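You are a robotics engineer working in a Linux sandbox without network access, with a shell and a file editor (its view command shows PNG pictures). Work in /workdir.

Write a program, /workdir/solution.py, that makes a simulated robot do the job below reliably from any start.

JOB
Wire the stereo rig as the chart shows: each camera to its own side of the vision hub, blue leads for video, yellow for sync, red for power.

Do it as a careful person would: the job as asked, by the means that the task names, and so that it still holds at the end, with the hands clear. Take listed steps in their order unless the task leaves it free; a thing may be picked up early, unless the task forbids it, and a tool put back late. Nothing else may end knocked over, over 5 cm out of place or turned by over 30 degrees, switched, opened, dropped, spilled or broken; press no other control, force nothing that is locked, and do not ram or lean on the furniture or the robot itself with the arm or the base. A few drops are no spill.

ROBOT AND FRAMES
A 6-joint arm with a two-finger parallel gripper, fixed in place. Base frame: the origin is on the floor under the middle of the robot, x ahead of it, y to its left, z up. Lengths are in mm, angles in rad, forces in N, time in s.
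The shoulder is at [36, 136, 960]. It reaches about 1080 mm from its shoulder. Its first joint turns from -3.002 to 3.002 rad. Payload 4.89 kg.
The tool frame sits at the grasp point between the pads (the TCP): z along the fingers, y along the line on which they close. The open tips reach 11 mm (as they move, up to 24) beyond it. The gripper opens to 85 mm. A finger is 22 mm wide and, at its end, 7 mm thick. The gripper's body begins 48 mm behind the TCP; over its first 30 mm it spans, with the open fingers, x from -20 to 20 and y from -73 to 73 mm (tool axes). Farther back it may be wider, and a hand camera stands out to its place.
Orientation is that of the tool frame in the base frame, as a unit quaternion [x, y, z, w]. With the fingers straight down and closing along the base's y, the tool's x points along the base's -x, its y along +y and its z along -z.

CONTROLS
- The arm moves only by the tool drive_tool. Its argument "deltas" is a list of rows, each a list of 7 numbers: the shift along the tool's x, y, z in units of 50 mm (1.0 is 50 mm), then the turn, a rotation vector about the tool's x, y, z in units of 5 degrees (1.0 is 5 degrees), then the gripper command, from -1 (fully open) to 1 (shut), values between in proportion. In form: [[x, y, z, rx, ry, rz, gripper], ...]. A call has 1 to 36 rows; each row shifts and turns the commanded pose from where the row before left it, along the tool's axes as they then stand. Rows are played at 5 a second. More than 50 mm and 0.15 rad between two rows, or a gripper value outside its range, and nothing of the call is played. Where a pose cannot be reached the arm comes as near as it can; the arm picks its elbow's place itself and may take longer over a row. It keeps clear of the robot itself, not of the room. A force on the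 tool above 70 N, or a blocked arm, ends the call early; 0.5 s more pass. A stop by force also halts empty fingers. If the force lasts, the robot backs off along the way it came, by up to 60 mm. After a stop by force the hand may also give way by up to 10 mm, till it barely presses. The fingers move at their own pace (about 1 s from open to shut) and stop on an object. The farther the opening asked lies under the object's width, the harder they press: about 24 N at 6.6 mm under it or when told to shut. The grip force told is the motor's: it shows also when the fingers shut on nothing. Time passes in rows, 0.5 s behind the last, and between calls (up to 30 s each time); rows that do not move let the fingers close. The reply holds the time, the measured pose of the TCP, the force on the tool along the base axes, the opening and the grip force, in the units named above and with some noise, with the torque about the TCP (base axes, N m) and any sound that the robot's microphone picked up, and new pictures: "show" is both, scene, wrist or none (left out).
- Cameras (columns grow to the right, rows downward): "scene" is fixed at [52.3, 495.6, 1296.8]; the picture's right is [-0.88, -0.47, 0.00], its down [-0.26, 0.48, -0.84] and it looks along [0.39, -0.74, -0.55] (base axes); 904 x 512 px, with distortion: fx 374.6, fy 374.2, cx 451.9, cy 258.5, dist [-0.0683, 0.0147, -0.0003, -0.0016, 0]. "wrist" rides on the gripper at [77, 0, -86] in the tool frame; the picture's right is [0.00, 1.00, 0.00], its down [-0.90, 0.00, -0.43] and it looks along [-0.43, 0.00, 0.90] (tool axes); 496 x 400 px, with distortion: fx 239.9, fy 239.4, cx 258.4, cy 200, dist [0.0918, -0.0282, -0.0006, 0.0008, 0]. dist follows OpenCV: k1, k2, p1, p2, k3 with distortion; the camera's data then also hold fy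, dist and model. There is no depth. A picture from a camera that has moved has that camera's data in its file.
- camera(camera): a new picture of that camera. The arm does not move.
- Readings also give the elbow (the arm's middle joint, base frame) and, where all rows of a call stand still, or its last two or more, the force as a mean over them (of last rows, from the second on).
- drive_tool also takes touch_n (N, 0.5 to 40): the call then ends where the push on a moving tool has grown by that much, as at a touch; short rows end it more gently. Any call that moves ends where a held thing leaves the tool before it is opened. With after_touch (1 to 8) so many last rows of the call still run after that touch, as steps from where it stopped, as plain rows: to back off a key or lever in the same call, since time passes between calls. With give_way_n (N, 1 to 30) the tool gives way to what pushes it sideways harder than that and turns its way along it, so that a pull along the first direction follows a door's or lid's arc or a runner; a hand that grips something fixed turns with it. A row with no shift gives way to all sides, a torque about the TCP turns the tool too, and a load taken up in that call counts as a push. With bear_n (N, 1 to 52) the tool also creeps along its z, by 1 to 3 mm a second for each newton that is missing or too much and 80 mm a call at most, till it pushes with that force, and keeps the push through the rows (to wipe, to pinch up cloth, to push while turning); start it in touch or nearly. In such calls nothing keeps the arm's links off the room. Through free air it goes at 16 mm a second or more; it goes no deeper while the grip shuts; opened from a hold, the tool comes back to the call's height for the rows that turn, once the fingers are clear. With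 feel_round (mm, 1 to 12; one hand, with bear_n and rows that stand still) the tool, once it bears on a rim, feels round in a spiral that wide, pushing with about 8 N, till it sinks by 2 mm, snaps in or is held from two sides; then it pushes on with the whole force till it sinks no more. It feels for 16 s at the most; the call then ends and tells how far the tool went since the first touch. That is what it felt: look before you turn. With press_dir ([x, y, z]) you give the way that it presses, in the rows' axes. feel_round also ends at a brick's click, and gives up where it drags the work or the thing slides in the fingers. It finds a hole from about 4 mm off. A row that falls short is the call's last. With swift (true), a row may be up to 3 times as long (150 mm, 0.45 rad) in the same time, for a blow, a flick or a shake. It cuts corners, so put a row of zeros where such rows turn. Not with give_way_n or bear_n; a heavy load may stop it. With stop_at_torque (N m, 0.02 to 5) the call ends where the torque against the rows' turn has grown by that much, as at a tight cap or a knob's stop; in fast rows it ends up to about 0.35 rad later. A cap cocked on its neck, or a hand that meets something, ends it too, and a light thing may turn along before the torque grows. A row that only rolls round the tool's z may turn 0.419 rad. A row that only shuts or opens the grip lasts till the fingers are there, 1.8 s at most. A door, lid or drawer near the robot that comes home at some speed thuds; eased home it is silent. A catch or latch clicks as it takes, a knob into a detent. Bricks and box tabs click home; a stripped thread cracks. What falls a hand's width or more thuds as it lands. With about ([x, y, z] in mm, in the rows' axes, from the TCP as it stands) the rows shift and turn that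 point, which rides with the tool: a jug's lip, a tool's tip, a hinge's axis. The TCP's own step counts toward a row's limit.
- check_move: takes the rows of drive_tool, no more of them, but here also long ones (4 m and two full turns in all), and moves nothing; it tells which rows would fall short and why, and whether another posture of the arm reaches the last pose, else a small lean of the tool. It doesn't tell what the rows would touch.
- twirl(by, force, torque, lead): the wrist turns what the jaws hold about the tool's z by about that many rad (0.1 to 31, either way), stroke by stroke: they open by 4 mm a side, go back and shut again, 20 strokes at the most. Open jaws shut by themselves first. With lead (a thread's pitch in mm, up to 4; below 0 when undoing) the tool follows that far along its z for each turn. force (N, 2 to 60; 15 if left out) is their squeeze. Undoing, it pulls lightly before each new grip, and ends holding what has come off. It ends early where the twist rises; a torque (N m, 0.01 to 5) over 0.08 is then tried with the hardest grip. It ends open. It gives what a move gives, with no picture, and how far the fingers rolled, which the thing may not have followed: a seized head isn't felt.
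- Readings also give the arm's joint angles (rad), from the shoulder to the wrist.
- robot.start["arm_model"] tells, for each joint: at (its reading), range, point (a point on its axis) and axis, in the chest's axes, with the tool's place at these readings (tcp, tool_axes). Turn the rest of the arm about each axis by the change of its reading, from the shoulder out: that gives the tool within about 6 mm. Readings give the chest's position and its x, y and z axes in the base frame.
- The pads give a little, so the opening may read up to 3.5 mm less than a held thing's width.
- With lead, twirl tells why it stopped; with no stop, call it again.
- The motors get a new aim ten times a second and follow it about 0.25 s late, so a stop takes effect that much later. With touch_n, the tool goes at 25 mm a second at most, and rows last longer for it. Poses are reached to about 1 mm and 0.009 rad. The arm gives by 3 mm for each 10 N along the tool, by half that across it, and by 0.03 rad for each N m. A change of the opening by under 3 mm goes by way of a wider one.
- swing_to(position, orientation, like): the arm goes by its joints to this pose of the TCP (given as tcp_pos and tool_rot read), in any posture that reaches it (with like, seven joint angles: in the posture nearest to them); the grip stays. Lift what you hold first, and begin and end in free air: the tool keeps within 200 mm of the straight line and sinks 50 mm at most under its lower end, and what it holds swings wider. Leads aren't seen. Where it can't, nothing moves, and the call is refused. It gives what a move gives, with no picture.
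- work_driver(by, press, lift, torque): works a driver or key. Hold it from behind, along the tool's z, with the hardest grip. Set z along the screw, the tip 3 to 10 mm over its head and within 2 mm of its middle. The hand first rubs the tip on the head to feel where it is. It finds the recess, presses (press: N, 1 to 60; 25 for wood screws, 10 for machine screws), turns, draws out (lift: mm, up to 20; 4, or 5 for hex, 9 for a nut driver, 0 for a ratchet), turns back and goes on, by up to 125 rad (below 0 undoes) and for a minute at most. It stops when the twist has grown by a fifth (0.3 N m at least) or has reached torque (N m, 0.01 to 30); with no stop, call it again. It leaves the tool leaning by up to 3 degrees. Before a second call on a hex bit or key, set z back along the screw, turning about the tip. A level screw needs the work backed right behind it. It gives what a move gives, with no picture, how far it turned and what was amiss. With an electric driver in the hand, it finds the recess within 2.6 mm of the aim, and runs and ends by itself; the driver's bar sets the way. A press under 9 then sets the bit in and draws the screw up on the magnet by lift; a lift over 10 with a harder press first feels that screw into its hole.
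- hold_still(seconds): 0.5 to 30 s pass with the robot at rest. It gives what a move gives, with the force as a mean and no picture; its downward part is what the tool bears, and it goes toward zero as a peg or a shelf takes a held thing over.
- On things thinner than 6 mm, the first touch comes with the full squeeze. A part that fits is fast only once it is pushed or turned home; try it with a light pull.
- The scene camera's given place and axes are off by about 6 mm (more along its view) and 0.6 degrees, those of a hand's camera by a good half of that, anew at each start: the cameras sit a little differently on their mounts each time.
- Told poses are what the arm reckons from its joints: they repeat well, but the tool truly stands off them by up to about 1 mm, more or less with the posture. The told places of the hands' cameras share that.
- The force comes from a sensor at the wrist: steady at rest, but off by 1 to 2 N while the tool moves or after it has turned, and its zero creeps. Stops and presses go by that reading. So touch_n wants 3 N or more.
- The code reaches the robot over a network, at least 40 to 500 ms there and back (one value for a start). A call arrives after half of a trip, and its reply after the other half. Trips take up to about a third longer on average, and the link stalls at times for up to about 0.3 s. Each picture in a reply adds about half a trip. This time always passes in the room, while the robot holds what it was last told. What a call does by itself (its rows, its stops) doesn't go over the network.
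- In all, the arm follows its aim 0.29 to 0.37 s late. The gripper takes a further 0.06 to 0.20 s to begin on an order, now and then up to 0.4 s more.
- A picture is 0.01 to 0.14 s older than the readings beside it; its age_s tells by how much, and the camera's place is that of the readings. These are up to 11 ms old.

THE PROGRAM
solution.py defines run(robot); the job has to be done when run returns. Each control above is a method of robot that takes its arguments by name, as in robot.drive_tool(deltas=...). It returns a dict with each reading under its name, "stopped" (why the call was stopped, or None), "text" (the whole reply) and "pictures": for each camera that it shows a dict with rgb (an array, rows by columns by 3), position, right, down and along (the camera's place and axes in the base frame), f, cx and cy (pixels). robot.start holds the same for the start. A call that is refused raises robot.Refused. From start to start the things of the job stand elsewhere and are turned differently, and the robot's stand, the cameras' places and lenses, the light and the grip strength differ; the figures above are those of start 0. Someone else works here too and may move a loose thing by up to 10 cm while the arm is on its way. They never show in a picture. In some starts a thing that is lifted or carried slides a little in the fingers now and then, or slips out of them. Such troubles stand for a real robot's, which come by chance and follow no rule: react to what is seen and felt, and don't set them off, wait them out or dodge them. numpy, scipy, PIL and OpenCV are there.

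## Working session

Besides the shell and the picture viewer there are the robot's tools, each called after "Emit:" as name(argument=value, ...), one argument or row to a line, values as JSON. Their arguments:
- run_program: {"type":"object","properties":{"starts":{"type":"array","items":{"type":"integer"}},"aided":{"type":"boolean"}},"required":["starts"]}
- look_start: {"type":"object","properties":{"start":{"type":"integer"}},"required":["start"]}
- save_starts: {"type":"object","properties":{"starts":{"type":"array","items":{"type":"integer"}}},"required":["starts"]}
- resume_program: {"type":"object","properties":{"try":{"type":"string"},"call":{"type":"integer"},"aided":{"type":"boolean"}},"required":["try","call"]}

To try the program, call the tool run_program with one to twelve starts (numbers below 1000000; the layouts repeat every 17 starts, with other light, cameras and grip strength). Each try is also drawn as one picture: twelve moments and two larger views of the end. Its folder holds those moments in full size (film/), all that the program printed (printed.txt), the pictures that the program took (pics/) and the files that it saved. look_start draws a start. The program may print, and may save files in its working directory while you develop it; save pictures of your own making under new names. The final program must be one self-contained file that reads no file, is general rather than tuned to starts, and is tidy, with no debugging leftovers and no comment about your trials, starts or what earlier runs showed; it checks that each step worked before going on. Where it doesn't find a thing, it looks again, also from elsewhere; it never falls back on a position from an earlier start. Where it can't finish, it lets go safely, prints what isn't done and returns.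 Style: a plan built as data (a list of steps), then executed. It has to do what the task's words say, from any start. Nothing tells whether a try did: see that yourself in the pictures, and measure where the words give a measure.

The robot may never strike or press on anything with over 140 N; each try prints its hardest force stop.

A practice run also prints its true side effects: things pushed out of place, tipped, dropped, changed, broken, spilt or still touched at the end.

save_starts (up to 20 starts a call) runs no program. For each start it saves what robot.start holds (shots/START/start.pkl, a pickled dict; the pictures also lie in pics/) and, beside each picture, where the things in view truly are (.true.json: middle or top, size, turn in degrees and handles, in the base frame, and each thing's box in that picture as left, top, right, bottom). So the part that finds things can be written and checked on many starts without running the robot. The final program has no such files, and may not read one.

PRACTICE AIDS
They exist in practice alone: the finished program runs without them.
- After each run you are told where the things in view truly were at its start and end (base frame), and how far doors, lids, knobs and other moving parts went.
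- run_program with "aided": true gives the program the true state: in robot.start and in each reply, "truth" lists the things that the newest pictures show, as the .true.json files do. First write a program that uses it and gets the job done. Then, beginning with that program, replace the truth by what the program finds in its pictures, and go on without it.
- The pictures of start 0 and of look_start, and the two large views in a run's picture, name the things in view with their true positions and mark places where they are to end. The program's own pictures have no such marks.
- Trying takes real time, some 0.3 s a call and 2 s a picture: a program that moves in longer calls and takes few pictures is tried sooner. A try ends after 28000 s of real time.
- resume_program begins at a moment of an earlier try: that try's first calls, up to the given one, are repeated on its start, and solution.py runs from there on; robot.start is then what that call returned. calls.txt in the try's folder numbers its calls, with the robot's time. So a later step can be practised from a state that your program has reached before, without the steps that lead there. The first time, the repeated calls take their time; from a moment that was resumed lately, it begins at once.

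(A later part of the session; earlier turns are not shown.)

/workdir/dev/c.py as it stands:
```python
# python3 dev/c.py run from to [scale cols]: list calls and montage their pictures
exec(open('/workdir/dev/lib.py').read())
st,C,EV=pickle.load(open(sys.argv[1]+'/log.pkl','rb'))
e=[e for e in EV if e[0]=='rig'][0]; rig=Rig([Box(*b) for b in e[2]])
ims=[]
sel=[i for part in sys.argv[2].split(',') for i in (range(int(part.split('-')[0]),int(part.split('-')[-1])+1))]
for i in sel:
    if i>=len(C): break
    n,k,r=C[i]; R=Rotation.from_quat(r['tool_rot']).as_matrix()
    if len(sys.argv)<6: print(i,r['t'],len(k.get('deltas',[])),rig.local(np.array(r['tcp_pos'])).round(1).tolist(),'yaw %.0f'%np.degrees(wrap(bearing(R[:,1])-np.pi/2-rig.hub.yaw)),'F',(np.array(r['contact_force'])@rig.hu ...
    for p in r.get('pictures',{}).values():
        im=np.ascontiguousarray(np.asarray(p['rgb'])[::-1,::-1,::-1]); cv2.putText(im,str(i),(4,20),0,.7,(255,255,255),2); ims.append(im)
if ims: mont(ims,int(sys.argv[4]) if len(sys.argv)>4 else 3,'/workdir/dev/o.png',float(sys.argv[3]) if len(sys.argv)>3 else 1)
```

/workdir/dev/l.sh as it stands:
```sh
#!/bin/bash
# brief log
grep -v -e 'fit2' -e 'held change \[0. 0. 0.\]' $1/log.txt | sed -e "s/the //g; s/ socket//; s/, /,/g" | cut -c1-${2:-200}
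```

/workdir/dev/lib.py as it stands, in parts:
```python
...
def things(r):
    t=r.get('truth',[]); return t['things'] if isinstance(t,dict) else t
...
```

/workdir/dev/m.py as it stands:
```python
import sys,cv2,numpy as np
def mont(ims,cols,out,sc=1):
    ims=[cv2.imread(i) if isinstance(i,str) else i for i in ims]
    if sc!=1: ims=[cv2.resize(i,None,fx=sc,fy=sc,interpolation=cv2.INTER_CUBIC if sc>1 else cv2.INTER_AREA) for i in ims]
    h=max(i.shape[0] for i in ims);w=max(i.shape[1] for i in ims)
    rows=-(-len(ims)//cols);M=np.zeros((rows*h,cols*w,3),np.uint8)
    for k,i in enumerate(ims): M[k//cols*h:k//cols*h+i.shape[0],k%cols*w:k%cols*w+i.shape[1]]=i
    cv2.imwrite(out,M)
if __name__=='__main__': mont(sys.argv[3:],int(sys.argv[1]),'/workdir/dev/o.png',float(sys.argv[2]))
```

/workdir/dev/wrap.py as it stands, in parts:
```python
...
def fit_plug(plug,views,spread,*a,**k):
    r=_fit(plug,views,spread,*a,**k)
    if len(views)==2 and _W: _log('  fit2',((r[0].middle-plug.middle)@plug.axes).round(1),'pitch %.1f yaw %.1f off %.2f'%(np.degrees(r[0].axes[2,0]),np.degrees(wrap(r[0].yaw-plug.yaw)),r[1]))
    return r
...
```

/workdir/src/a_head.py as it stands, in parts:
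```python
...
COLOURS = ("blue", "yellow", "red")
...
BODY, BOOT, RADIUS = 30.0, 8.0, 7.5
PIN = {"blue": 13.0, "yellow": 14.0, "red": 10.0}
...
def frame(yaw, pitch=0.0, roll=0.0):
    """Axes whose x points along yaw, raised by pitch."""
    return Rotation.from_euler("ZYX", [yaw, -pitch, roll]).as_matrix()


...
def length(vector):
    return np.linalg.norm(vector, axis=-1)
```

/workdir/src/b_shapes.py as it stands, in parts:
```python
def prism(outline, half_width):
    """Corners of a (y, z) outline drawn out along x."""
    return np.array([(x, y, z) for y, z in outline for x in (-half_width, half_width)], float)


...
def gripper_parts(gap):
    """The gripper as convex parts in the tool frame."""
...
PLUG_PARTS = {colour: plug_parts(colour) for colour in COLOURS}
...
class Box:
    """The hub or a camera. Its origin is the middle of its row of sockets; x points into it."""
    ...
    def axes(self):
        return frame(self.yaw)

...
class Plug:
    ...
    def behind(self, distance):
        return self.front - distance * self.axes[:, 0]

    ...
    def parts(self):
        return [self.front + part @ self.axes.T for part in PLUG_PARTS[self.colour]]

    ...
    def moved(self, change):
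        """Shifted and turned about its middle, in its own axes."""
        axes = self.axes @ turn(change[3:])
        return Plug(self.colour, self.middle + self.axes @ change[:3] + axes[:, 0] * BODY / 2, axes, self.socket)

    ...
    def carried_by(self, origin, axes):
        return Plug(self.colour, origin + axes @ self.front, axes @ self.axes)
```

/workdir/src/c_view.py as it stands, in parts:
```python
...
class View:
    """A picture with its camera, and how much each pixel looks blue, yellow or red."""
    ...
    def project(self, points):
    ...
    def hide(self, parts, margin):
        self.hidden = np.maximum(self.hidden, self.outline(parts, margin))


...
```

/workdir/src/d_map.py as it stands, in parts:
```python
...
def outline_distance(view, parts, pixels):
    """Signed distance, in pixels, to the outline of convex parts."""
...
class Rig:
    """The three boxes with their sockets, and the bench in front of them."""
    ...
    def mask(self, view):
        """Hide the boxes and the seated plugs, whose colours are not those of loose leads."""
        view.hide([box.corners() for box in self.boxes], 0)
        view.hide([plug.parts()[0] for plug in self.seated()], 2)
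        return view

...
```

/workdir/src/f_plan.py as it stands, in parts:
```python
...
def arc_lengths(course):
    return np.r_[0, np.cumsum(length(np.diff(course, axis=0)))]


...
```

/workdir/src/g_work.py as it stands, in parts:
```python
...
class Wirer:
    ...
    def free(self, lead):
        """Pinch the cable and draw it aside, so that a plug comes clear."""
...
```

```bash
cd /workdir && python3 dev/c.py runs/009_start4 27-37 && python3 - <<'E'
import pickle
st,C,EV=pickle.load(open('/workdir/runs/009_start4/log.pkl','rb'))
print(C[32][1]); print(C[32][2]['text'][:900])
E
dev/l.sh runs/009_start7 | sed -n 18,40p
```

```text
27 61.6 7 [-46.3, 29.5, 27.0] yaw -53 F [-0.3, 0.0, 0.2] gap 28.0  
28 62.9 1 [-46.4, 29.5, 27.0] yaw -53 F [-0.4, 0.5, 0.8] gap 14.8  
29 65.8 11 [-58.0, 90.2, 60.6] yaw -0 F [0.7, -0.0, 1.4] gap 14.8  
30 66.9 2 [-38.9, 90.5, 60.5] yaw -0 F [0.1, 0.2, 0.3] gap 14.8  
31 68.5 5 [-32.0, 90.7, 60.1] yaw -0 F [-1.2, 0.0, -0.5] gap 14.8  
32 70.1 6 [-31.5, 90.4, 60.0] yaw -0 F [-5.2, -0.1, -0.1] gap 14.8  stopped in row 5: the force on the tool changed by as much a
33 71.8 7 [-31.6, 90.0, 60.1] yaw -0 F [-3.6, -0.6, -0.6] gap 14.8  stopped in row 6: the force on the tool changed by as much a
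34 73.3 7 [-31.2, 90.0, 60.2] yaw -0 F [-2.1, 0.2, 0.1] gap 14.8  stopped in row 5: the force on the tool changed by as much a
35 74.9 8 [-31.2, 89.9, 60.4] yaw -0 F [-3.8, -0.3, 0.1] gap 14.8  stopped in row 5: the force on the tool changed by as much a
36 76.6 5 [-47.8, 90.2, 60.6] yaw -0 F [-0.1, 0.5, -0.3] gap 15.2  
37 77.6 2 [-56.6, 90.7, 60.6] yaw -0 F [0.7, -0.1, -0.5] gap 15.2  
{'deltas': [[-0.04068982739111697, 7.139523436295094e-18, 0.0086488898052025, 0.0, 0.0, 0.0, 1.0], [-0.04068982739111697, 7.139523436295094e-18, 0.0086488898052025, 0.0, 0.0, 0.0, 1.0], [-0.04068982739111697, 7.139523436295094e-18, 0.0086488898052025, 0.0, 0.0, 0.0, 1.0], [-0.04068982739111697, 7.139523436295094e-18, 0.0086488898052025, 0.0, 0.0, 0.0, 1.0], [-0.04068982739111697, 7.139523436295094e-18, 0.0086488898052025, 0.0, 0.0, 0.0, 1.0], [-0.04068982739111697, 7.139523436295094e-18, 0.0086488898052025, 0.0, 0.0, 0.0, 1.0]], 'touch_n': 22.0}
t: 70.1
tcp_pos: [747.1, 90.7, 800.4]
tool_rot: [0.0, 0.995, 0.002, 0.099]
contact_force: [-5.2, -0.1, -0.1]
ft_torque: [0.06, 0.01, 0.02]
finger_gap: 14.8
finger_force: 26.7
joint angles: [-0.07, 0.653, 0.0, 1.71, 2.562, 1.553, -0.068]
elbow: [318.1, -11.1, 1296.9]
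joints allow a turn about the tool's z of: [3.142, -2.967]
chest position: [0.1, 0.0, 960.0]
chest axes: [[1.0, 0.0, 0.0001], [0.0, 1.0, 0.0], [-0.0001, 0.0, 1.0]]
stopped in row 5: the force on the tool changed by as much as was asked; the commanded pose now lies on the row's line, as far along as the tool got
[117 294s]   insert True  [-8.8,0.4,-0.4]F-1 [1.1,1.1,-0.4]F-9snap [2.8,1.1,-0.5]F-10 [2.8,1.0,-0.5]F-15
[121 305s] PLUG y[-202,441,8]@97 -> left camera's yellow tilt 12 gap 27 mate y[-165,108,8]@-85
[130 329s]   insert True  [-11.0,0.9,-0.6]F-2 [0.5,1.2,-0.3]F-9snap [0.6,1.1,-0.3]F-15
[134 339s] FREE left ['y[-168,104,8]@-76','y[-15,235,41]@-0']
[134 339s]   TROUBLE free there is no room to take hold of lead gap 85.2
[134 339s] FREE left ['y[-168,104,8]@-76','y[-15,235,41]@-0']
[134 339s]   TROUBLE free there is no room to take hold of lead gap 85.2
[134 339s] FREE left ['y[-168,104,8]@-76','y[-15,235,41]@-0']
[134 339s]   TROUBLE free there is no room to take hold of lead gap 85.2
[134 339s] FREE left ['y[-168,104,8]@-76','y[-15,235,41]@-0']
[134 339s]   TROUBLE free there is no room to take hold of lead gap 85.2
[134 339s] FREE left ['y[-168,104,8]@-76','y[-15,235,41]@-0']
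[134 339s]   TROUBLE free there is no room to take hold of lead gap 85.2
[134 339s] FREE left ['y[-168,104,8]@-76','y[-15,235,41]@-0']
[134 339s]   TROUBLE free there is no room to take hold of lead gap 85.2
[134 339s]   TROUBLE connect there is no room to take hold of lead gap 85.2
[134 339s] PLUG r[-159,375,8]@76 -> left camera's red tilt 12 gap 27 mate r[-218,45,8]@-91
[144 363s]   insert True  [-6.6,0.9,-0.1]F-2 [1.1,1.4,-0.4]F-8snap [1.1,1.3,-0.5]F-12 [1.1,1.4,-0.5]F-19
[148 373s] PLUG r[-221,50,8]@-98 -> hub's left red tilt 12 gap 27 mate r[-15,270,41]@-0
[159 398s]   insert True  [-6.3,0.2,-0.6]F1 [0.6,1.4,-0.9]F-8 [1.9,1.4,-1.0]F-8snap [3.2,1.5,-0.7]F-11 [3.3,1.5,-0.7]F-15
[163 409s] PLUG b[-146,31,8]@-81 -> hub's left blue tilt 12 gap 28 mate b[-197,359,8]@99
[174 433s]   insert True  [-8.6,0.8,-0.6]F-1 [0.9,1.1,-0.6]F-8 [2.8,1.4,-0.9]F-8snap [2.9,1.4,-0.8]F-10 [3.1,1.4,-0.8]F-17
[178 443s] PLUG b[-193,340,8]@101 -> left camera's blue tilt 12 gap 28 mate b[-15,90,41]@0
```

View /workdir/dev/o.png

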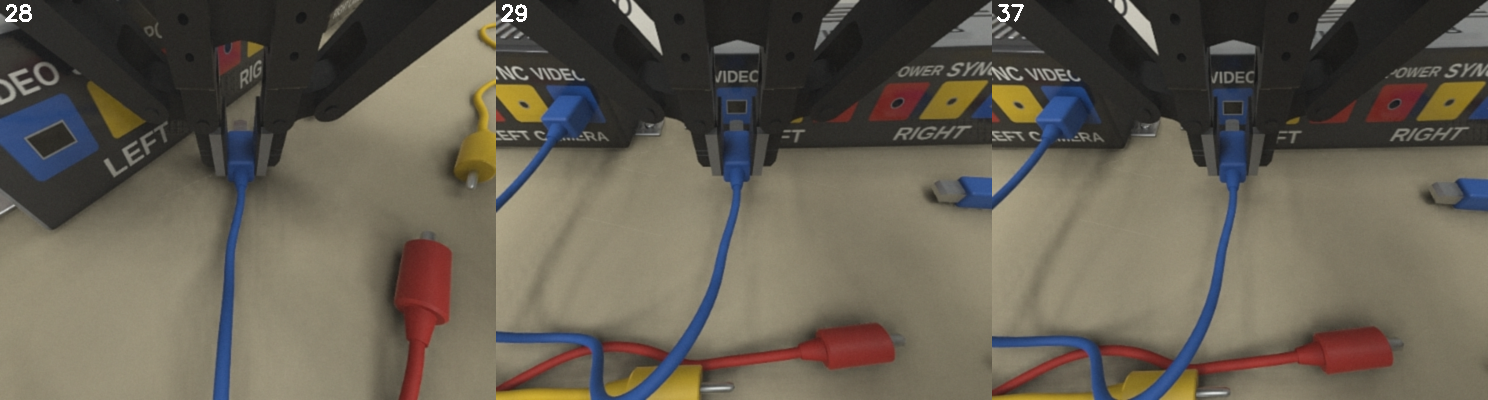

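```bash
cd /workdir && cat > dev/t7.py <<'E'
# true in-hand offsets at pick and at held pictures
exec(open('/workdir/dev/lib.py').read())
ims=[]
def crop(rd,mount,h,label):
    pose=np.array(rd['tcp_pos']),Rotation.from_quat(rd['tool_rot']).as_matrix()
    v=View(rd['pictures']['wrist'],mount); p=h.carried_by(*pose)
    c=v.project(p.middle).astype(int); x0,y0=c[0]-30,c[1]-55; S=3
    im=cv2.resize(v.rgb[y0:y0+105,x0:x0+60,::-1].astype(np.uint8),None,fx=S,fy=S,interpolation=cv2.INTER_CUBIC)
    hh=cv2.convexHull(((v.project(p.parts()[0])-[x0,y0]+.5)*S-.5).round().astype(np.int32)); cv2.polylines(im,[hh],True,(0,255,0),1)
    cv2.putText(im,label,(2,14),0,.5,(255,255,255)); return im
def off(rd,h):
    pose=np.array(rd['tcp_pos']),Rotation.from_quat(rd['tool_rot']).as_matrix(); p=h.carried_by(*pose)
    T=[t for t in things(rd) if 'plug' in t['name'] and h.colour in t['name']]
    c=p.behind((38-PIN[h.colour])/2)
    if not T: return None
    t=min(T,key=lambda t:length(t['centre']-c))
    if length(t['centre']-c)>20: return None
    return (t['centre']-c)@p.axes,t['tilt']
for d in sys.argv[1:]:
    st,C,EV=pickle.load(open(d+'/log.pkl','rb'))
    mount=[e for e in EV if e[0]=='rig'][0][1]
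    for e in EV:
        if e[0]=='pick': pk=e
        if e[0]=='held':
            h=Plug(*pk[2:]); a=off(C[pk[1]][2],h); b=off(C[e[1]][2],h)
            if a and b and (length(a[0]-b[0])>1.8 or abs(b[1]-90)>3):
                print(d[5:],e[1],h.colour,a[0].round(1),a[1],'->',b[0].round(1),b[1],'gap',C[e[1]][2]['finger_gap'])
                ims+=[crop(C[pk[1]][2],mount,h,d[14:]+' '+str(pk[1])),crop(C[e[1]][2],mount,h,str(e[1]))]
if ims: mont(ims[:24],8,'/workdir/dev/o.png')
E
python3 dev/t7.py runs/008_* runs/009_*
```

```text
008_start1 111 red [-0.2 -0.2 -1.9] 90 -> [-1.4 -0.1 -1.3] 95 gap 14.8
008_start1 125 yellow [-0.4 -0.5 -0.6] 90 -> [-0.5  0.7 -1.1] 96 gap 14.8
008_start1 163 yellow [-0.7  0.1 -1.4] 90 -> [-0.3  0.3 -0.7] 94 gap 14.8
008_start16 61 red [-0.1  1.9 -2.2] 90 -> [-2.4  1.9 -2.6] 90 gap 14.8
008_start16 99 yellow [ 1.4 -0.1 -2.3] 90 -> [ 0.1  1.7 -3.1] 90 gap 14.8
008_start16 112 yellow [-3.8  0.4 -3.3] 90 -> [-1.7  2.3 -3.2] 90 gap 14.4
008_start16 126 yellow [-2.2 -0.4 -2.3] 90 -> [-2.2  1.9 -3.5] 90 gap 14.8
008_start16 139 yellow [ 1.4  1.5 -3.2] 90 -> [-1.1  1.9 -4.4] 94 gap 14.8
008_start16 189 blue [-0.7 -0.  -2.3] 90 -> [-2.4  1.7 -3. ] 90 gap 16.0
008_start16 203 blue [-4.8  0.  -2.3] 90 -> [-3.1  2.1 -3.5] 90 gap 16.0
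008_start9 56 blue [-1.5 -0.3  0.4] 88 -> [-2.  -0.  -1.2] 95 gap 15.9
008_start9 143 red [-0.2  0.4 -0.8] 90 -> [ 0.6  0.1 -1.1] 94 gap 14.7
009_start2 168 yellow [-0.1  0.5 -3.8] 90 -> [ 0.1  0.3 -3.8] 94 gap 14.5
009_start2 181 blue [-2.9  0.1 -0.8] 90 -> [-3.4 -0.1 -6.2] 108 gap 15.8
009_start2 188 blue [-2.9  0.1 -0.8] 90 -> [-4.6  0.2 -5.6] 102 gap 15.8
009_start2 196 blue [-2.9  0.1 -0.8] 90 -> [-5.4  0.4 -6.2] 100 gap 15.8
009_start2 204 blue [-2.9  0.1 -0.8] 90 -> [-5.3  0.2 -6.2] 99 gap 15.8
009_start3 29 blue [-1.9 -0.5 -2.8] 90 -> [-2.1 -0.3 -3.2] 82 gap 16.0
009_start3 107 red [-0.5 -0.1 -1.6] 90 -> [-0.2 -0.1 -1.7] 94 gap 14.8
009_start3 121 red [-1.1 -0.1 -2.6] 90 -> [-0.9 -0.5 -2.6] 95 gap 14.4
009_start4 45 blue [-1.7  1.1  0.1] 90 -> [-3.5  0.8  0.1] 94 gap 14.8
009_start4 53 blue [-1.7  1.1  0.1] 90 -> [-3.8  0.3  0.4] 97 gap 14.8
009_start4 88 blue [-2.9  0.5  0.1] 90 -> [-2.8 -0.1  1. ] 94 gap 14.8
009_start4 115 blue [-2.5  0.3  0.1] 89 -> [-4.4  0.5  0.5] 96 gap 14.8
009_start4 123 blue [-2.5  0.3  0.1] 89 -> [-4.8  0.7  1.3] 97 gap 14.8
009_start4 150 blue [-3.1  0.1  0.1] 90 -> [-3.6  0.6  0.3] 96 gap 14.8
009_start4 158 blue [-3.1  0.1  0.1] 90 -> [-3.7  0.1  1.3] 97 gap 14.8
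009_start4 185 blue [-1.1  0.   0.1] 90 -> [-2.1  0.7  1.1] 95 gap 14.8
009_start4 193 blue [-1.1  0.   0.1] 90 -> [-3.7  0.   0.7] 98 gap 14.8
009_start4 220 blue [-2.2  0.3  0.1] 90 -> [-2.5  0.4  0.8] 94 gap 14.8
009_start4 228 blue [-2.2  0.3  0.1] 90 -> [-3.4 -0.2  0.4] 96 gap 14.8
009_start4 340 yellow [ 0.5  0.  -1.3] 90 -> [-0.8  0.1 -2.2] 94 gap 14.8
009_start5 121 yellow [-1.4  0.1 -1.8] 90 -> [-1.2  0.1 -1.3] 94 gap 14.9
009_start6 44 yellow [-2.   0.4  0.1] 90 -> [-2.6  0.1 -1.8] 89 gap 14.9
009_start6 69 blue [-0.2 -0.   0.1] 90 -> [-0.3 -0.3 -1.2] 95 gap 16.1
009_start6 152 yellow [ 0.1 -0.7  0.1] 90 -> [ 0.2  0.1 -2.2] 90 gap 14.9
```

View /workdir/dev/o.png

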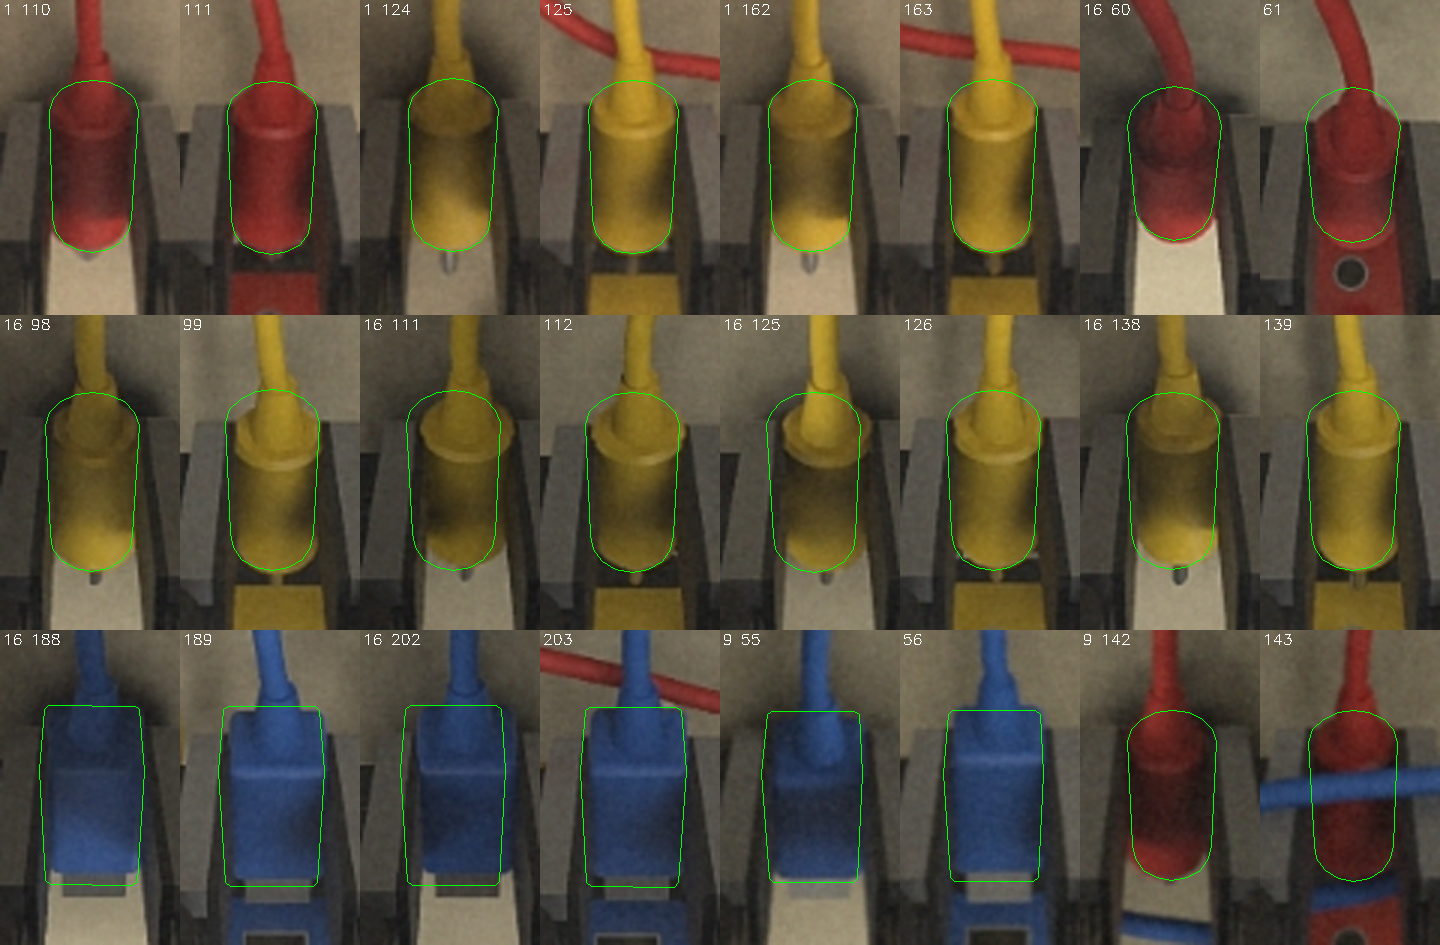

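```bash
cd /workdir && cat > dev/t8.py <<'E'
exec(open('/workdir/dev/lib.py').read())
import re
out=[]
for d in sys.argv[1:]:
    st,C,EV=pickle.load(open(d+'/log.pkl','rb'))
    fits={int(m[1]):m[2] for m in re.finditer(r'\[(\d+) \d+s\]\s+fit2 (.*)',open(d+'/log.txt').read())}
    for e in EV:
        if e[0]=='pick':
            rd=C[e[1]][2]; p=Plug(*e[2:]).carried_by(np.array(rd['tcp_pos']),Rotation.from_quat(rd['tool_rot']).as_matrix())
            T=[t for t in things(C[e[1]-2][2]) if 'plug' in t['name'] and length(t['centre']-p.middle)<12]
            if not T: continue
            f=fits[e[1]-1]; pitch=float(f.split('pitch')[1].split()[0])
            if T[0]['tilt']!=90 or abs(np.degrees(p.axes[2,0]))>2: print(d[14:],e[1],p.colour[0],'used %.0f'%np.degrees(p.axes[2,0]),'fit',f.split('yaw')[0],'| true',T[0]['tilt'],T[0]['centre'][2],T[0]['foot_top_z'])
E
python3 dev/t8.py runs/007_* runs/008_* runs/009_*; python3 dev/c.py runs/009_start2 177-188
```

```text
0 36 y used -9 fit [-0.3  0.   2.6] pitch -9.2  | true 84 749.0 [737.0, 761.0]
0 179 y used -4 fit [ 0.  -0.   1.3] pitch -4.3  | true 90 748.0 [739.0, 756.0]
1 110 r used -5 fit [-0.  -0.   1.7] pitch -5.0  | true 90 748.0 [738.0, 757.0]
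1 124 y used -5 fit [-0.1 -0.1  1.6] pitch -5.3  | true 90 748.0 [740.0, 755.0]
1 162 y used -4 fit [-0.2 -0.1  1.4] pitch -4.1  | true 90 748.0 [739.0, 756.0]
16 138 y used -3 fit [-0.2 -0.1  1.3] pitch -3.6  | true 90 748.0 [739.0, 756.0]
9 55 b used -0 fit [ 1.4  0.2 -0.8] pitch -2.4  | true 88 748.0 [740.0, 756.0]
9 142 r used -4 fit [0.1 0.2 1.3] pitch -4.1  | true 90 748.0 [740.0, 755.0]
2 167 y used -3 fit [-0.7 -0.   2.1] pitch -3.2  | true 90 748.0 [739.0, 756.0]
2 262 y used -2 fit [-0.5 -0.   1.6] pitch -2.5  | true 90 748.0 [737.0, 758.0]
3 28 b used 9 fit [0.2 0.  2.5] pitch 8.7  | true 90 747.0 [740.0, 755.0]
3 71 y used -3 fit [-0.2 -0.   1.3] pitch -3.4  | true 90 747.0 [740.0, 755.0]
3 106 r used -4 fit [ 0.  -0.   1.5] pitch -4.4  | true 90 748.0 [740.0, 755.0]
3 120 r used -5 fit [0.2 0.1 1.4] pitch -4.9  | true 90 748.0 [738.0, 757.0]
4 98 b used -0 fit [ 3.   0.1 -3.3] pitch 17.9  | true 89 748.0 [740.0, 757.0]
4 339 y used -4 fit [-0.4  0.2  1.7] pitch -4.1  | true 90 748.0 [740.0, 755.0]
4 352 y used 0 fit [-0.3 -0.   1.2] pitch -2.6  | true 89 748.0 [739.0, 756.0]
5 27 b used -0 fit [ 1.2  0.1 -1.9] pitch 4.1  | true 89 748.0 [740.0, 756.0]
5 120 y used -4 fit [-0.2 -0.1  1.3] pitch -3.9  | true 90 748.0 [739.0, 756.0]
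6 81 b used 0 fit [ 0.5  0.3 -0.2] pitch -0.3  | true 89 748.0 [740.0, 756.0]
6 96 r used -0 fit [0.4 0.2 1.1] pitch -7.2  | true 86 749.0 [739.0, 758.0]
177 435.5 11 [-71.4, 65.1, 135.6] yaw 71 F [-0.8, 5.1, -1.2] gap 23.1  
178 438.0 6 [-91.2, 8.5, 48.1] yaw 74 F [-1.2, 4.7, -0.9] gap 22.8  
179 440.4 7 [-88.3, 16.3, 26.9] yaw 74 F [0.1, 0.0, -0.5] gap 22.8  
180 441.9 1 [-88.4, 16.3, 26.9] yaw 74 F [-0.2, 0.2, -0.1] gap 15.8  
181 445.7 13 [-54.7, -89.5, 60.3] yaw 0 F [1.4, -4.5, 1.0] gap 15.8  
182 447.1 2 [-36.1, -90.1, 60.4] yaw 0 F [0.9, -4.6, 1.2] gap 15.8  
183 448.9 5 [-28.2, -89.5, 59.9] yaw 0 F [0.3, 0.0, -0.4] gap 15.8  
184 451.0 6 [-21.4, -90.1, 58.6] yaw -0 F [-15.3, 1.4, -2.6] gap 15.8  
185 452.1 1 [-21.3, -90.0, 58.6] yaw -0 F [-21.5, -0.4, 0.1] gap 15.8  
186 453.1 1 [-20.0, -90.1, 59.4] yaw -0 F [-22.0, 1.0, 0.5] gap 15.8  
187 455.0 5 [-30.7, -89.8, 59.9] yaw 0 F [0.3, 0.2, -0.4] gap 15.8  
188 456.2 2 [-55.5, -89.9, 60.7] yaw 0 F [0.4, 0.1, -0.5] gap 15.8  
```

View /workdir/dev/o.png

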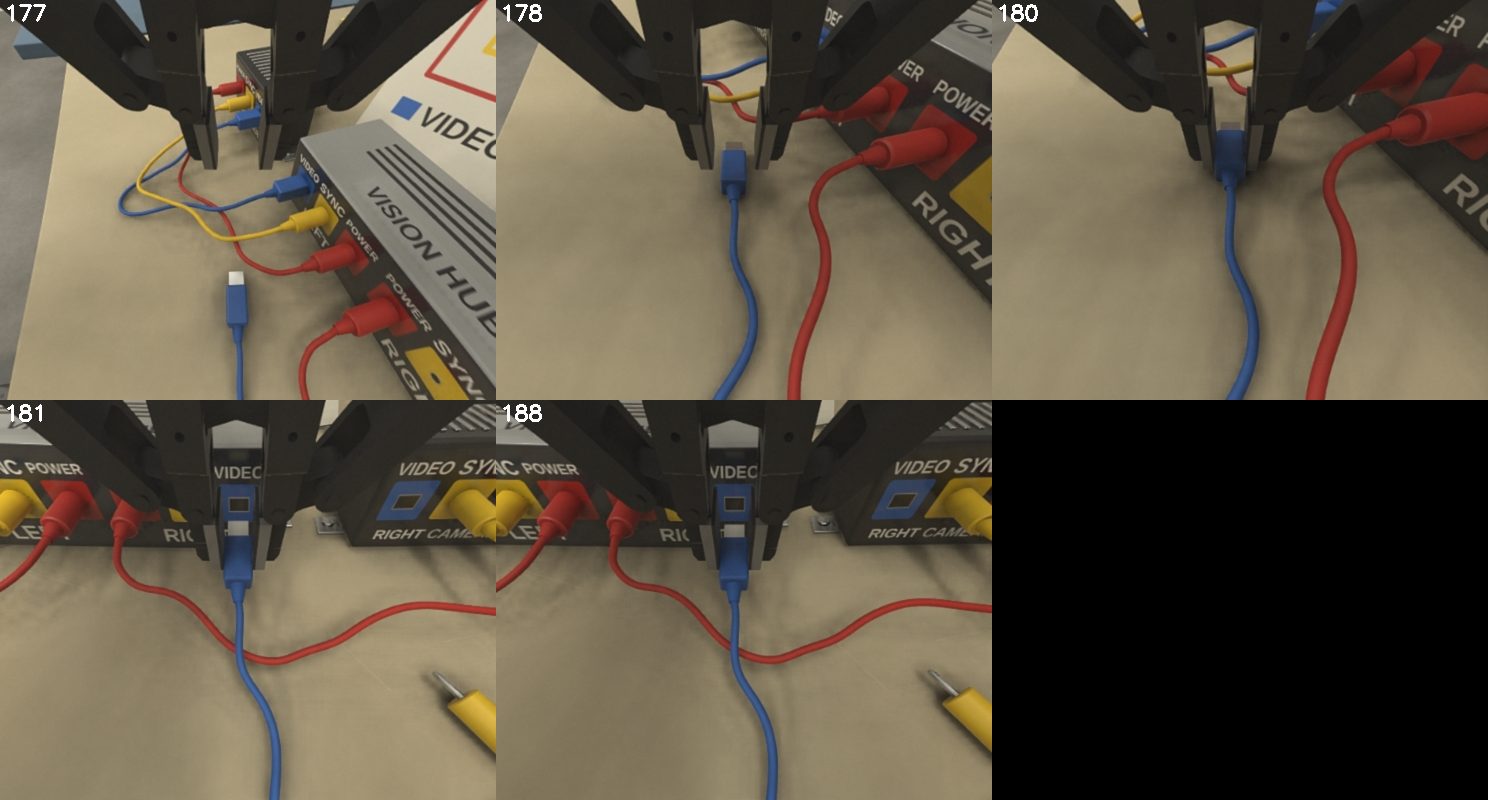

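```bash
cd /workdir
cat > dev/ds.py <<'E'
# collect picks and held pictures into one small file
exec(open('/workdir/dev/lib.py').read())
D=[]
def slim(r): return dict(pic=r['pictures']['wrist'],pose=(np.array(r['tcp_pos']),Rotation.from_quat(r['tool_rot']).as_matrix()),gap=r['finger_gap'],truth=things(r))
for d in sorted(glob.glob('runs/0*')):
    if d<'runs/007': continue
    try: st,C,EV=pickle.load(open(d+'/log.pkl','rb'))
    except Exception: continue
    rig=[e for e in EV if e[0]=='rig'][0]
    for e in EV:
        if e[0]=='survey': filled=e[3]
        if e[0]=='pick':
            i=e[1]; D.append(dict(name=d[5:8]+'_'+d[14:]+':'+str(i),mount=rig[1],boxes=rig[2],filled=filled,held=e[2:],above=slim(C[i-3][2]),behind=slim(C[i-2][2]),grip=slim(C[i][2]),carried=[]))
        if e[0]=='held': D[-1]['carried'].append(slim(C[e[1]][2]))
pickle.dump(D,open('dev/picks.pkl','wb')); print(len(D))
E
python3 dev/ds.py
cat > dev/t9.py <<'E'
exec(open('/workdir/dev/lib.py').read())
D=pickle.load(open('dev/picks.pkl','rb'))
def plug_parts(colour,c=0.8,r=7.5,L=30.,w=8.):
    angles = np.linspace(0, 2 * np.pi, 24, endpoint=False)
    def ring(x, radius): return np.c_[np.full(24, x), radius * np.cos(angles), radius * np.sin(angles)]
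    if colour == "blue":
        half = np.array([L/2, w, r]); signs = prism([(-1, -1), (-1, 1), (1, -1), (1, 1)], 1)
        body = np.vstack([signs * (half - c * (1 - axis)) for axis in np.eye(3)]) - [BODY / 2, 0, 0]
    else: body = np.vstack([ring(L/2-15, r - c), ring(L/2-15-c, r), ring(c - 15-L/2, r), ring(-15-L/2, r - c)])
    return [body, np.vstack([ring(2 - BODY, 4.4), ring(-BODY - BOOT - 2, 2.5)])]
def edge_pixels(view,plug):
    body,boot=plug.parts()
    corners=view.project(body)
    hull=corners[cv2.convexHull(corners.astype(np.float32),returnPoints=False).ravel()]
    hull=np.vstack([hull,hull[:1]]); arcs=arc_lengths(hull); at=np.arange(0,arcs[-1],1.0)
    spots=np.c_[np.interp(at,arcs,hull[:,0]),np.interp(at,arcs,hull[:,1])]
    along=np.roll(spots,-1,0)-np.roll(spots,1,0); normals=along[:,::-1]*[1,-1]/length(along)[:,None]
    steps=np.arange(-2.75,2.8,0.5)
    lines=(spots[:,None]+normals[:,None]*steps[:,None]).astype(np.float32)
    chroma,own,hidden=(cv2.remap(im,lines,None,cv2.INTER_LINEAR,borderValue=1.0) for im in (view.chroma[plug.colour],view.soft[plug.colour],view.hidden))
    inner,outer=chroma[:,:2].mean(1),chroma[:,-2:].mean(1)
    keep=(own[:,0]>0.5)&(own[:,-1]<0.5)&(hidden.max(1)<0.5)&(inner-outer>12)&(outline_distance(view,[boot],spots)>2)
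    out=(np.clip((chroma-outer[:,None])/np.maximum(inner-outer,1)[:,None],-.2,1.2)[:,2:-2]-0.5).sum(1)*0.5
    return (spots+normals*out[:,None])[keep]
def refine(plug,views,spread,start=None,sig=0.6):
    spread=np.array(spread,float); free=spread>0; change=np.zeros(6) if start is None else start.copy()
    for _ in range(3):
        E=[(v,edge_pixels(v,plug.moved(change))) for v in views]
        def misfit(x):
            change[free]=x; b=plug.moved(change).parts()[:1]
            return np.concatenate([x/spread[free]]+[outline_distance(v,b,e)/sig for v,e in E if len(e)])
        x=least_squares(misfit,change[free],x_scale=spread[free],loss='soft_l1',f_scale=0.7).x; r=misfit(x)[free.sum():]*sig
    return plug.moved(change),r,E
def setup(d):
    rig=Rig([Box(*b) for b in d['boxes']])
    for s,f in zip(rig.sockets,d['filled']): s.filled=f
    def view(s,hide=True):
        v=View(s['pic'],d['mount'])
        if hide: v.hide([s['pose'][0]+p@s['pose'][1].T for p in gripper_parts(s['gap'])],1); rig.mask(v)
        return v
    return rig,view,Plug(*d['held'])
if __name__=='__main__':
  for col in COLOURS:
    S=[]
    for d in D:
        if d['held'][0]!=col or (col=='blue' and d['grip']['gap']<15.5): continue
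        rig,view,h=setup(d); p=h.carried_by(*d['grip']['pose']); p=Plug(col,np.r_[p.front[:2],rig.level+7.5],frame(p.yaw))
        V=[view(d['above']),view(d['behind'])]; p=fit_plug(p,V,[3,3,0,0,0,.1])[0]; S.append((p,V))
    for c,r,L in [(.8,7.5,30),(1.3,7.5,30),(1.3,7.3,30),(1.3,7.3,29.6),(.8,7.3,29.6),(1.8,7.3,30)]:
        PLUG_PARTS[col]=plug_parts(col,c,r,L,r+.5); R=[]
        for p,V in S:
            q,res,E=refine(p,V,[3,3,5,0,.3,.1]); R.append([*((q.middle-p.middle)@p.axes)[[0,2]],np.degrees(q.axes[2,0]),np.median(res),np.mean(np.abs(res)),len(res)])
        R=np.array(R); print(col,c,r,L,'med',np.median(R,0).round(2),'sd',R.std(0).round(2)[:4])
E
python3 dev/t9.py
```

```text
Traceback (most recent call last):
  File "/workdir/dev/ds.py", line 13, in <module>
    i=e[1]; D.append(dict(name=d[5:8]+'_'+d[14:]+':'+str(i),mount=rig[1],boxes=rig[2],filled=filled,held=e[2:],above=slim(C[i-3][2]),behind=slim(C[i-2][2]),grip=slim(C[i][2]),carried=[]))
                                                                                                                                                                 ~~~~^^^^^^^^^
  File "/workdir/dev/ds.py", line 4, in slim
    def slim(r): return dict(pic=r['pictures']['wrist'],pose=(np.array(r['tcp_pos']),Rotation.from_quat(r['tool_rot']).as_matrix()),gap=r['finger_gap'],truth=things(r))
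                                 ~~~~~~~~~~~~~^^^^^^^^^
KeyError: 'wrist'
Traceback (most recent call last):
  File "/workdir/dev/t9.py", line 2, in <module>
    D=pickle.load(open('dev/picks.pkl','rb'))
                  ~~~~^^^^^^^^^^^^^^^^^^^^^^
FileNotFoundError: [Errno 2] No such file or directory: 'dev/picks.pkl'
```

```bash
cd /workdir && sed -i "s/d<'runs\/007'/d<'runs\/008'/" dev/ds.py && python3 dev/ds.py && python3 dev/t9.py
```

```text
108
blue 0.8 7.5 30 med [ 1.070e+00 -2.820e+00  1.531e+01 -3.000e-02  1.800e-01  2.275e+02] sd [0.69 1.02 6.89 0.04]
blue 1.3 7.5 30 med [ 1.11e+00 -2.67e+00  1.58e+01 -3.00e-02  1.80e-01  2.30e+02] sd [0.81 1.49 8.23 0.06]
blue 1.3 7.3 30 med [-1.19e+00  2.20e+00 -7.50e+00 -6.00e-02  1.60e-01  2.30e+02] sd [0.49 1.01 6.12 0.06]
blue 1.3 7.3 29.6 med [-8.90e-01  1.96e+00 -6.27e+00 -5.00e-02  1.50e-01  2.32e+02] sd [0.5  1.05 6.21 0.06]
blue 0.8 7.3 29.6 med [-7.90e-01  8.00e-01  5.50e-01  0.00e+00  1.60e-01  2.25e+02] sd [0.57 1.23 6.79 0.06]
blue 1.8 7.3 30 med [-1.00e+00  2.16e+00 -3.96e+00 -4.00e-02  1.40e-01  2.33e+02] sd [0.4  0.67 2.74 0.04]
yellow 0.8 7.5 30 med [ -0.51   1.3   -7.84  -0.23   0.32 224.5 ] sd [0.37 0.47 0.86 0.03]
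yellow 1.3 7.5 30 med [-3.500e-01  1.120e+00 -5.330e+00 -2.200e-01  2.900e-01  2.215e+02] sd [0.25 0.39 0.9  0.03]
yellow 1.3 7.3 30 med [-8.00e-01  1.70e+00 -4.54e+00 -8.00e-02  1.90e-01  2.20e+02] sd [0.22 0.39 0.91 0.03]
yellow 1.3 7.3 29.6 med [-6.100e-01  1.520e+00 -2.970e+00 -8.000e-02  1.800e-01  2.185e+02] sd [0.22 0.39 0.94 0.03]
yellow 0.8 7.3 29.6 med [-9.300e-01  1.900e+00 -6.050e+00 -9.000e-02  2.000e-01  2.215e+02] sd [0.22 0.38 0.84 0.04]
yellow 1.8 7.3 30 med [-5.80e-01  1.42e+00 -1.16e+00 -6.00e-02  1.70e-01  2.17e+02] sd [0.21 0.37 0.92 0.04]
red 0.8 7.5 30 med [ -0.56   1.48  -7.73  -0.22   0.29 218.  ] sd [0.66 1.07 4.66 0.04]
red 1.3 7.5 30 med [-2.60e-01  1.30e+00 -5.36e+00 -2.10e-01  2.70e-01  2.22e+02] sd [0.47 0.51 1.05 0.05]
red 1.3 7.3 30 med [-6.60e-01  1.84e+00 -4.38e+00 -6.00e-02  1.80e-01  2.20e+02] sd [0.45 0.44 0.96 0.04]
red 1.3 7.3 29.6 med [-4.80e-01  1.61e+00 -3.00e+00 -6.00e-02  1.70e-01  2.18e+02] sd [0.46 0.44 0.99 0.04]
red 0.8 7.3 29.6 med [-8.000e-01  1.990e+00 -5.900e+00 -7.000e-02  1.900e-01  2.205e+02] sd [0.46 0.46 0.9  0.04]
red 1.8 7.3 30 med [-4.10e-01  1.48e+00 -1.29e+00 -5.00e-02  1.60e-01  2.17e+02] sd [0.45 0.4  1.   0.04]
```

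```bash
cd /workdir && cat > dev/t10.py <<'E'
__name__='x'; exec(open('/workdir/dev/t9.py').read()); np.set_printoptions(suppress=True)
angles = np.linspace(0, 2 * np.pi, 24, endpoint=False)
def ring(x, radius): return np.c_[np.full(24, x), radius * np.cos(angles), radius * np.sin(angles)]
def body(col,m):
    L,a,b,c,d=m[:5]
    if col=='blue':
        half=np.array([L/2,a,b]); signs = prism([(-1, -1), (-1, 1), (1, -1), (1, 1)], 1)
        return np.vstack([signs * (half - c * (1 - axis)) for axis in np.eye(3)]) - [15, 0, 0]
    return np.vstack([ring(L/2-15,a-c),ring(L/2-15-c,a),ring(d-15-L/2,b),ring(-15-L/2,b-d)])
for col in COLOURS:
    S=[]; m=np.array([30,8 if col=='blue' else 7.5,7.5,1.5,1.5,0.])
    for d in D:
        if d['held'][0]!=col or (col=='blue' and d['grip']['gap']<15.5): continue
        rig,view,h=setup(d); p=h.carried_by(*d['grip']['pose']); p=Plug(col,np.r_[p.front[:2],rig.level+7.5],frame(p.yaw))
        V=[view(d['above']),view(d['behind'])]; p=fit_plug(p,V,[3,3,0,0,0,.1])[0]; S.append([p,V])
    m0=m.copy()
    for it in range(4):
        PLUG_PARTS[col][0]=body(col,m); EE=[]
        for s in S:
            s[0],res,E=refine(s[0],s[1],[3,3,0,0,0,.1]); EE.append((s[0],E))
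        def mis(m):
            PLUG_PARTS[col][0]=body(col,m)
            return np.concatenate([(m-m0)]+[outline_distance(v,p.parts()[:1],e)-m[5] for p,E in EE for v,e in E if len(e)])
        r=least_squares(mis,m,loss='soft_l1',f_scale=.4,diff_step=1e-3); m=r.x
    print(col,m.round(2),np.abs(r.fun).mean())
    R=[]
    for p,V in S:
        q,res,E=refine(p,V,[3,3,5,0,.3,.1]); R.append([*((q.middle-p.middle)@p.axes)[[0,2]],np.degrees(q.axes[2,0]),np.median(res),np.mean(np.abs(res))])
    R=np.array(R); print('med',np.median(R,0).round(2),'sd',R.std(0).round(2)[:4])
    ims=[]
    for p,V in S[3:6]:
      for v in V:
        c=v.project(p.middle).astype(int); x0,y0=c[0]-20,c[1]-35; K=6
        im=cv2.resize(v.rgb[y0:y0+70,x0:x0+40,::-1].astype(np.uint8),None,fx=K,fy=K,interpolation=cv2.INTER_CUBIC)
        f=lambda px:((px-[x0,y0]+.5)*K-.5).round().astype(np.int32)
        cv2.polylines(im,[cv2.convexHull(f(v.project(p.parts()[0])))],True,(0,255,0),1)
        for e in edge_pixels(v,p): cv2.circle(im,tuple(map(int,f(e))),1,(0,0,0),-1)
        ims.append(im)
    mont(ims,6,f'dev/o_{col}.png')
mont(['dev/o_blue.png','dev/o_red.png'],1,'dev/o.png')
E
python3 dev/t10.py
```

```text
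blue [26.66  7.76  8.48  1.63  1.5   0.1 ] 0.13640839215651002
med [-0.28  0.56 -0.98  0.06  0.12] sd [0.28 0.42 1.06 0.03]
yellow [29.16  7.63  7.71 -0.    2.47 -0.26] 0.13110450102135454
med [ 0.23 -0.49 -0.54 -0.29  0.31] sd [0.2  0.36 1.1  0.03]
red [29.76  7.92  7.98  0.    2.79 -0.59] 0.1312204652383493
med [ 1.74 -3.7  11.51 -0.39  0.43] sd [0.64 1.25 6.44 0.05]
```

View /workdir/dev/o.png

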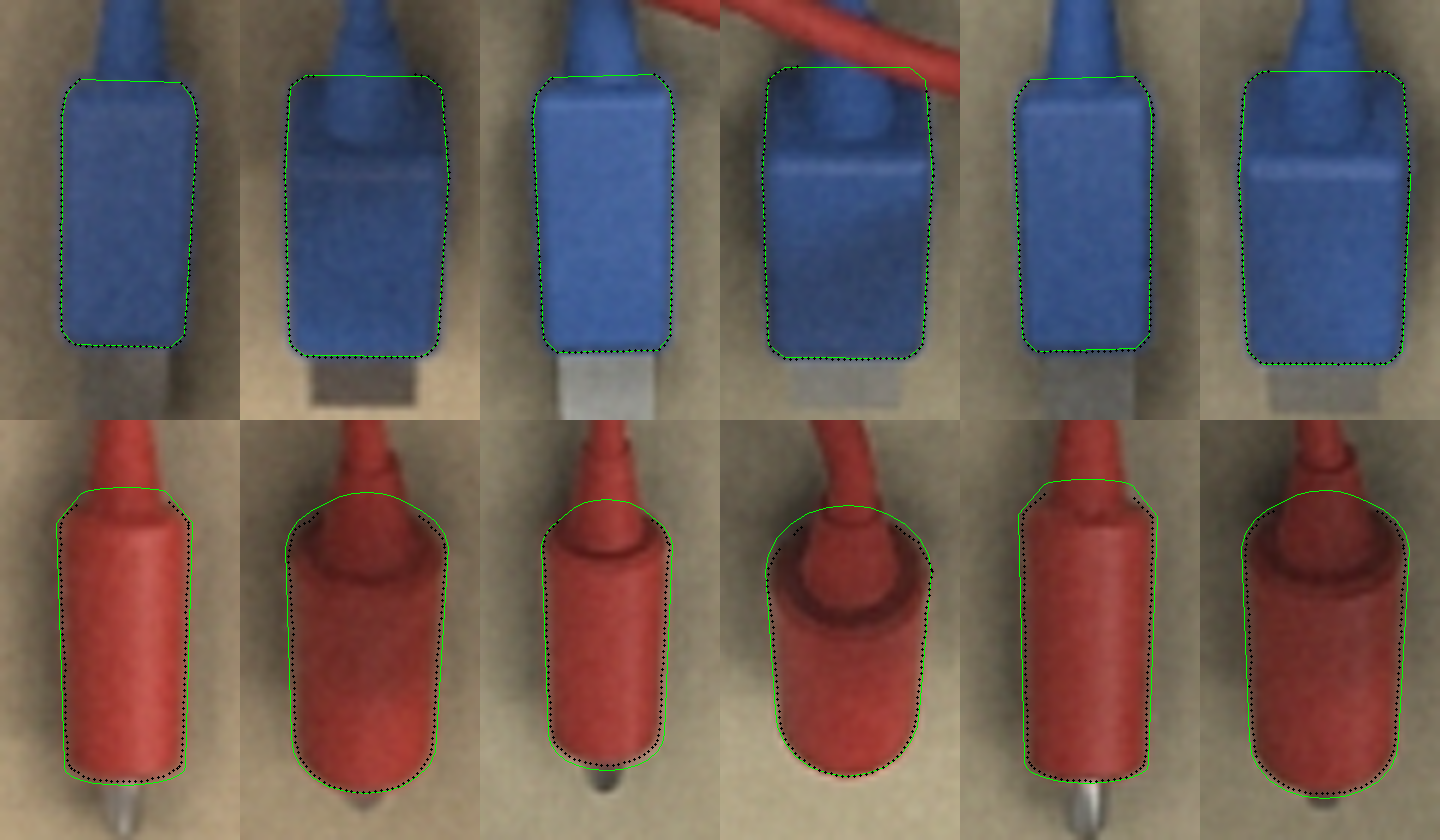

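```bash
cd /workdir && python3 - <<'E'
s=open('dev/t10.py').read()
s=s.replace("    L,a,b,c,d=m[:5]\n","    L,a,b,c,d=m[:5]; d=c; b=a-(.5 if col=='blue' else 0)\n").replace("-m[5] for"," for")
s=s[:s.index("    ims=[]")]
open('dev/t10b.py','w').write(s)
E
python3 dev/t10b.py
```

```text
blue [27.1   7.87  7.5   0.92  1.5   0.  ] 0.16240899024863964
med [-0.1   0.14  2.63 -0.03  0.13] sd [0.24 0.35 1.32 0.03]
yellow [26.72  7.33  7.5   0.    1.5   0.  ] 0.15844461579540403
med [-0.38  0.74 -1.55 -0.04  0.13] sd [0.19 0.32 0.67 0.03]
red [26.67  7.34  7.5   0.    1.5   0.  ] 0.15988311479704057
med [-0.42  0.85 -1.56 -0.04  0.13] sd [0.34 0.43 0.86 0.04]
```

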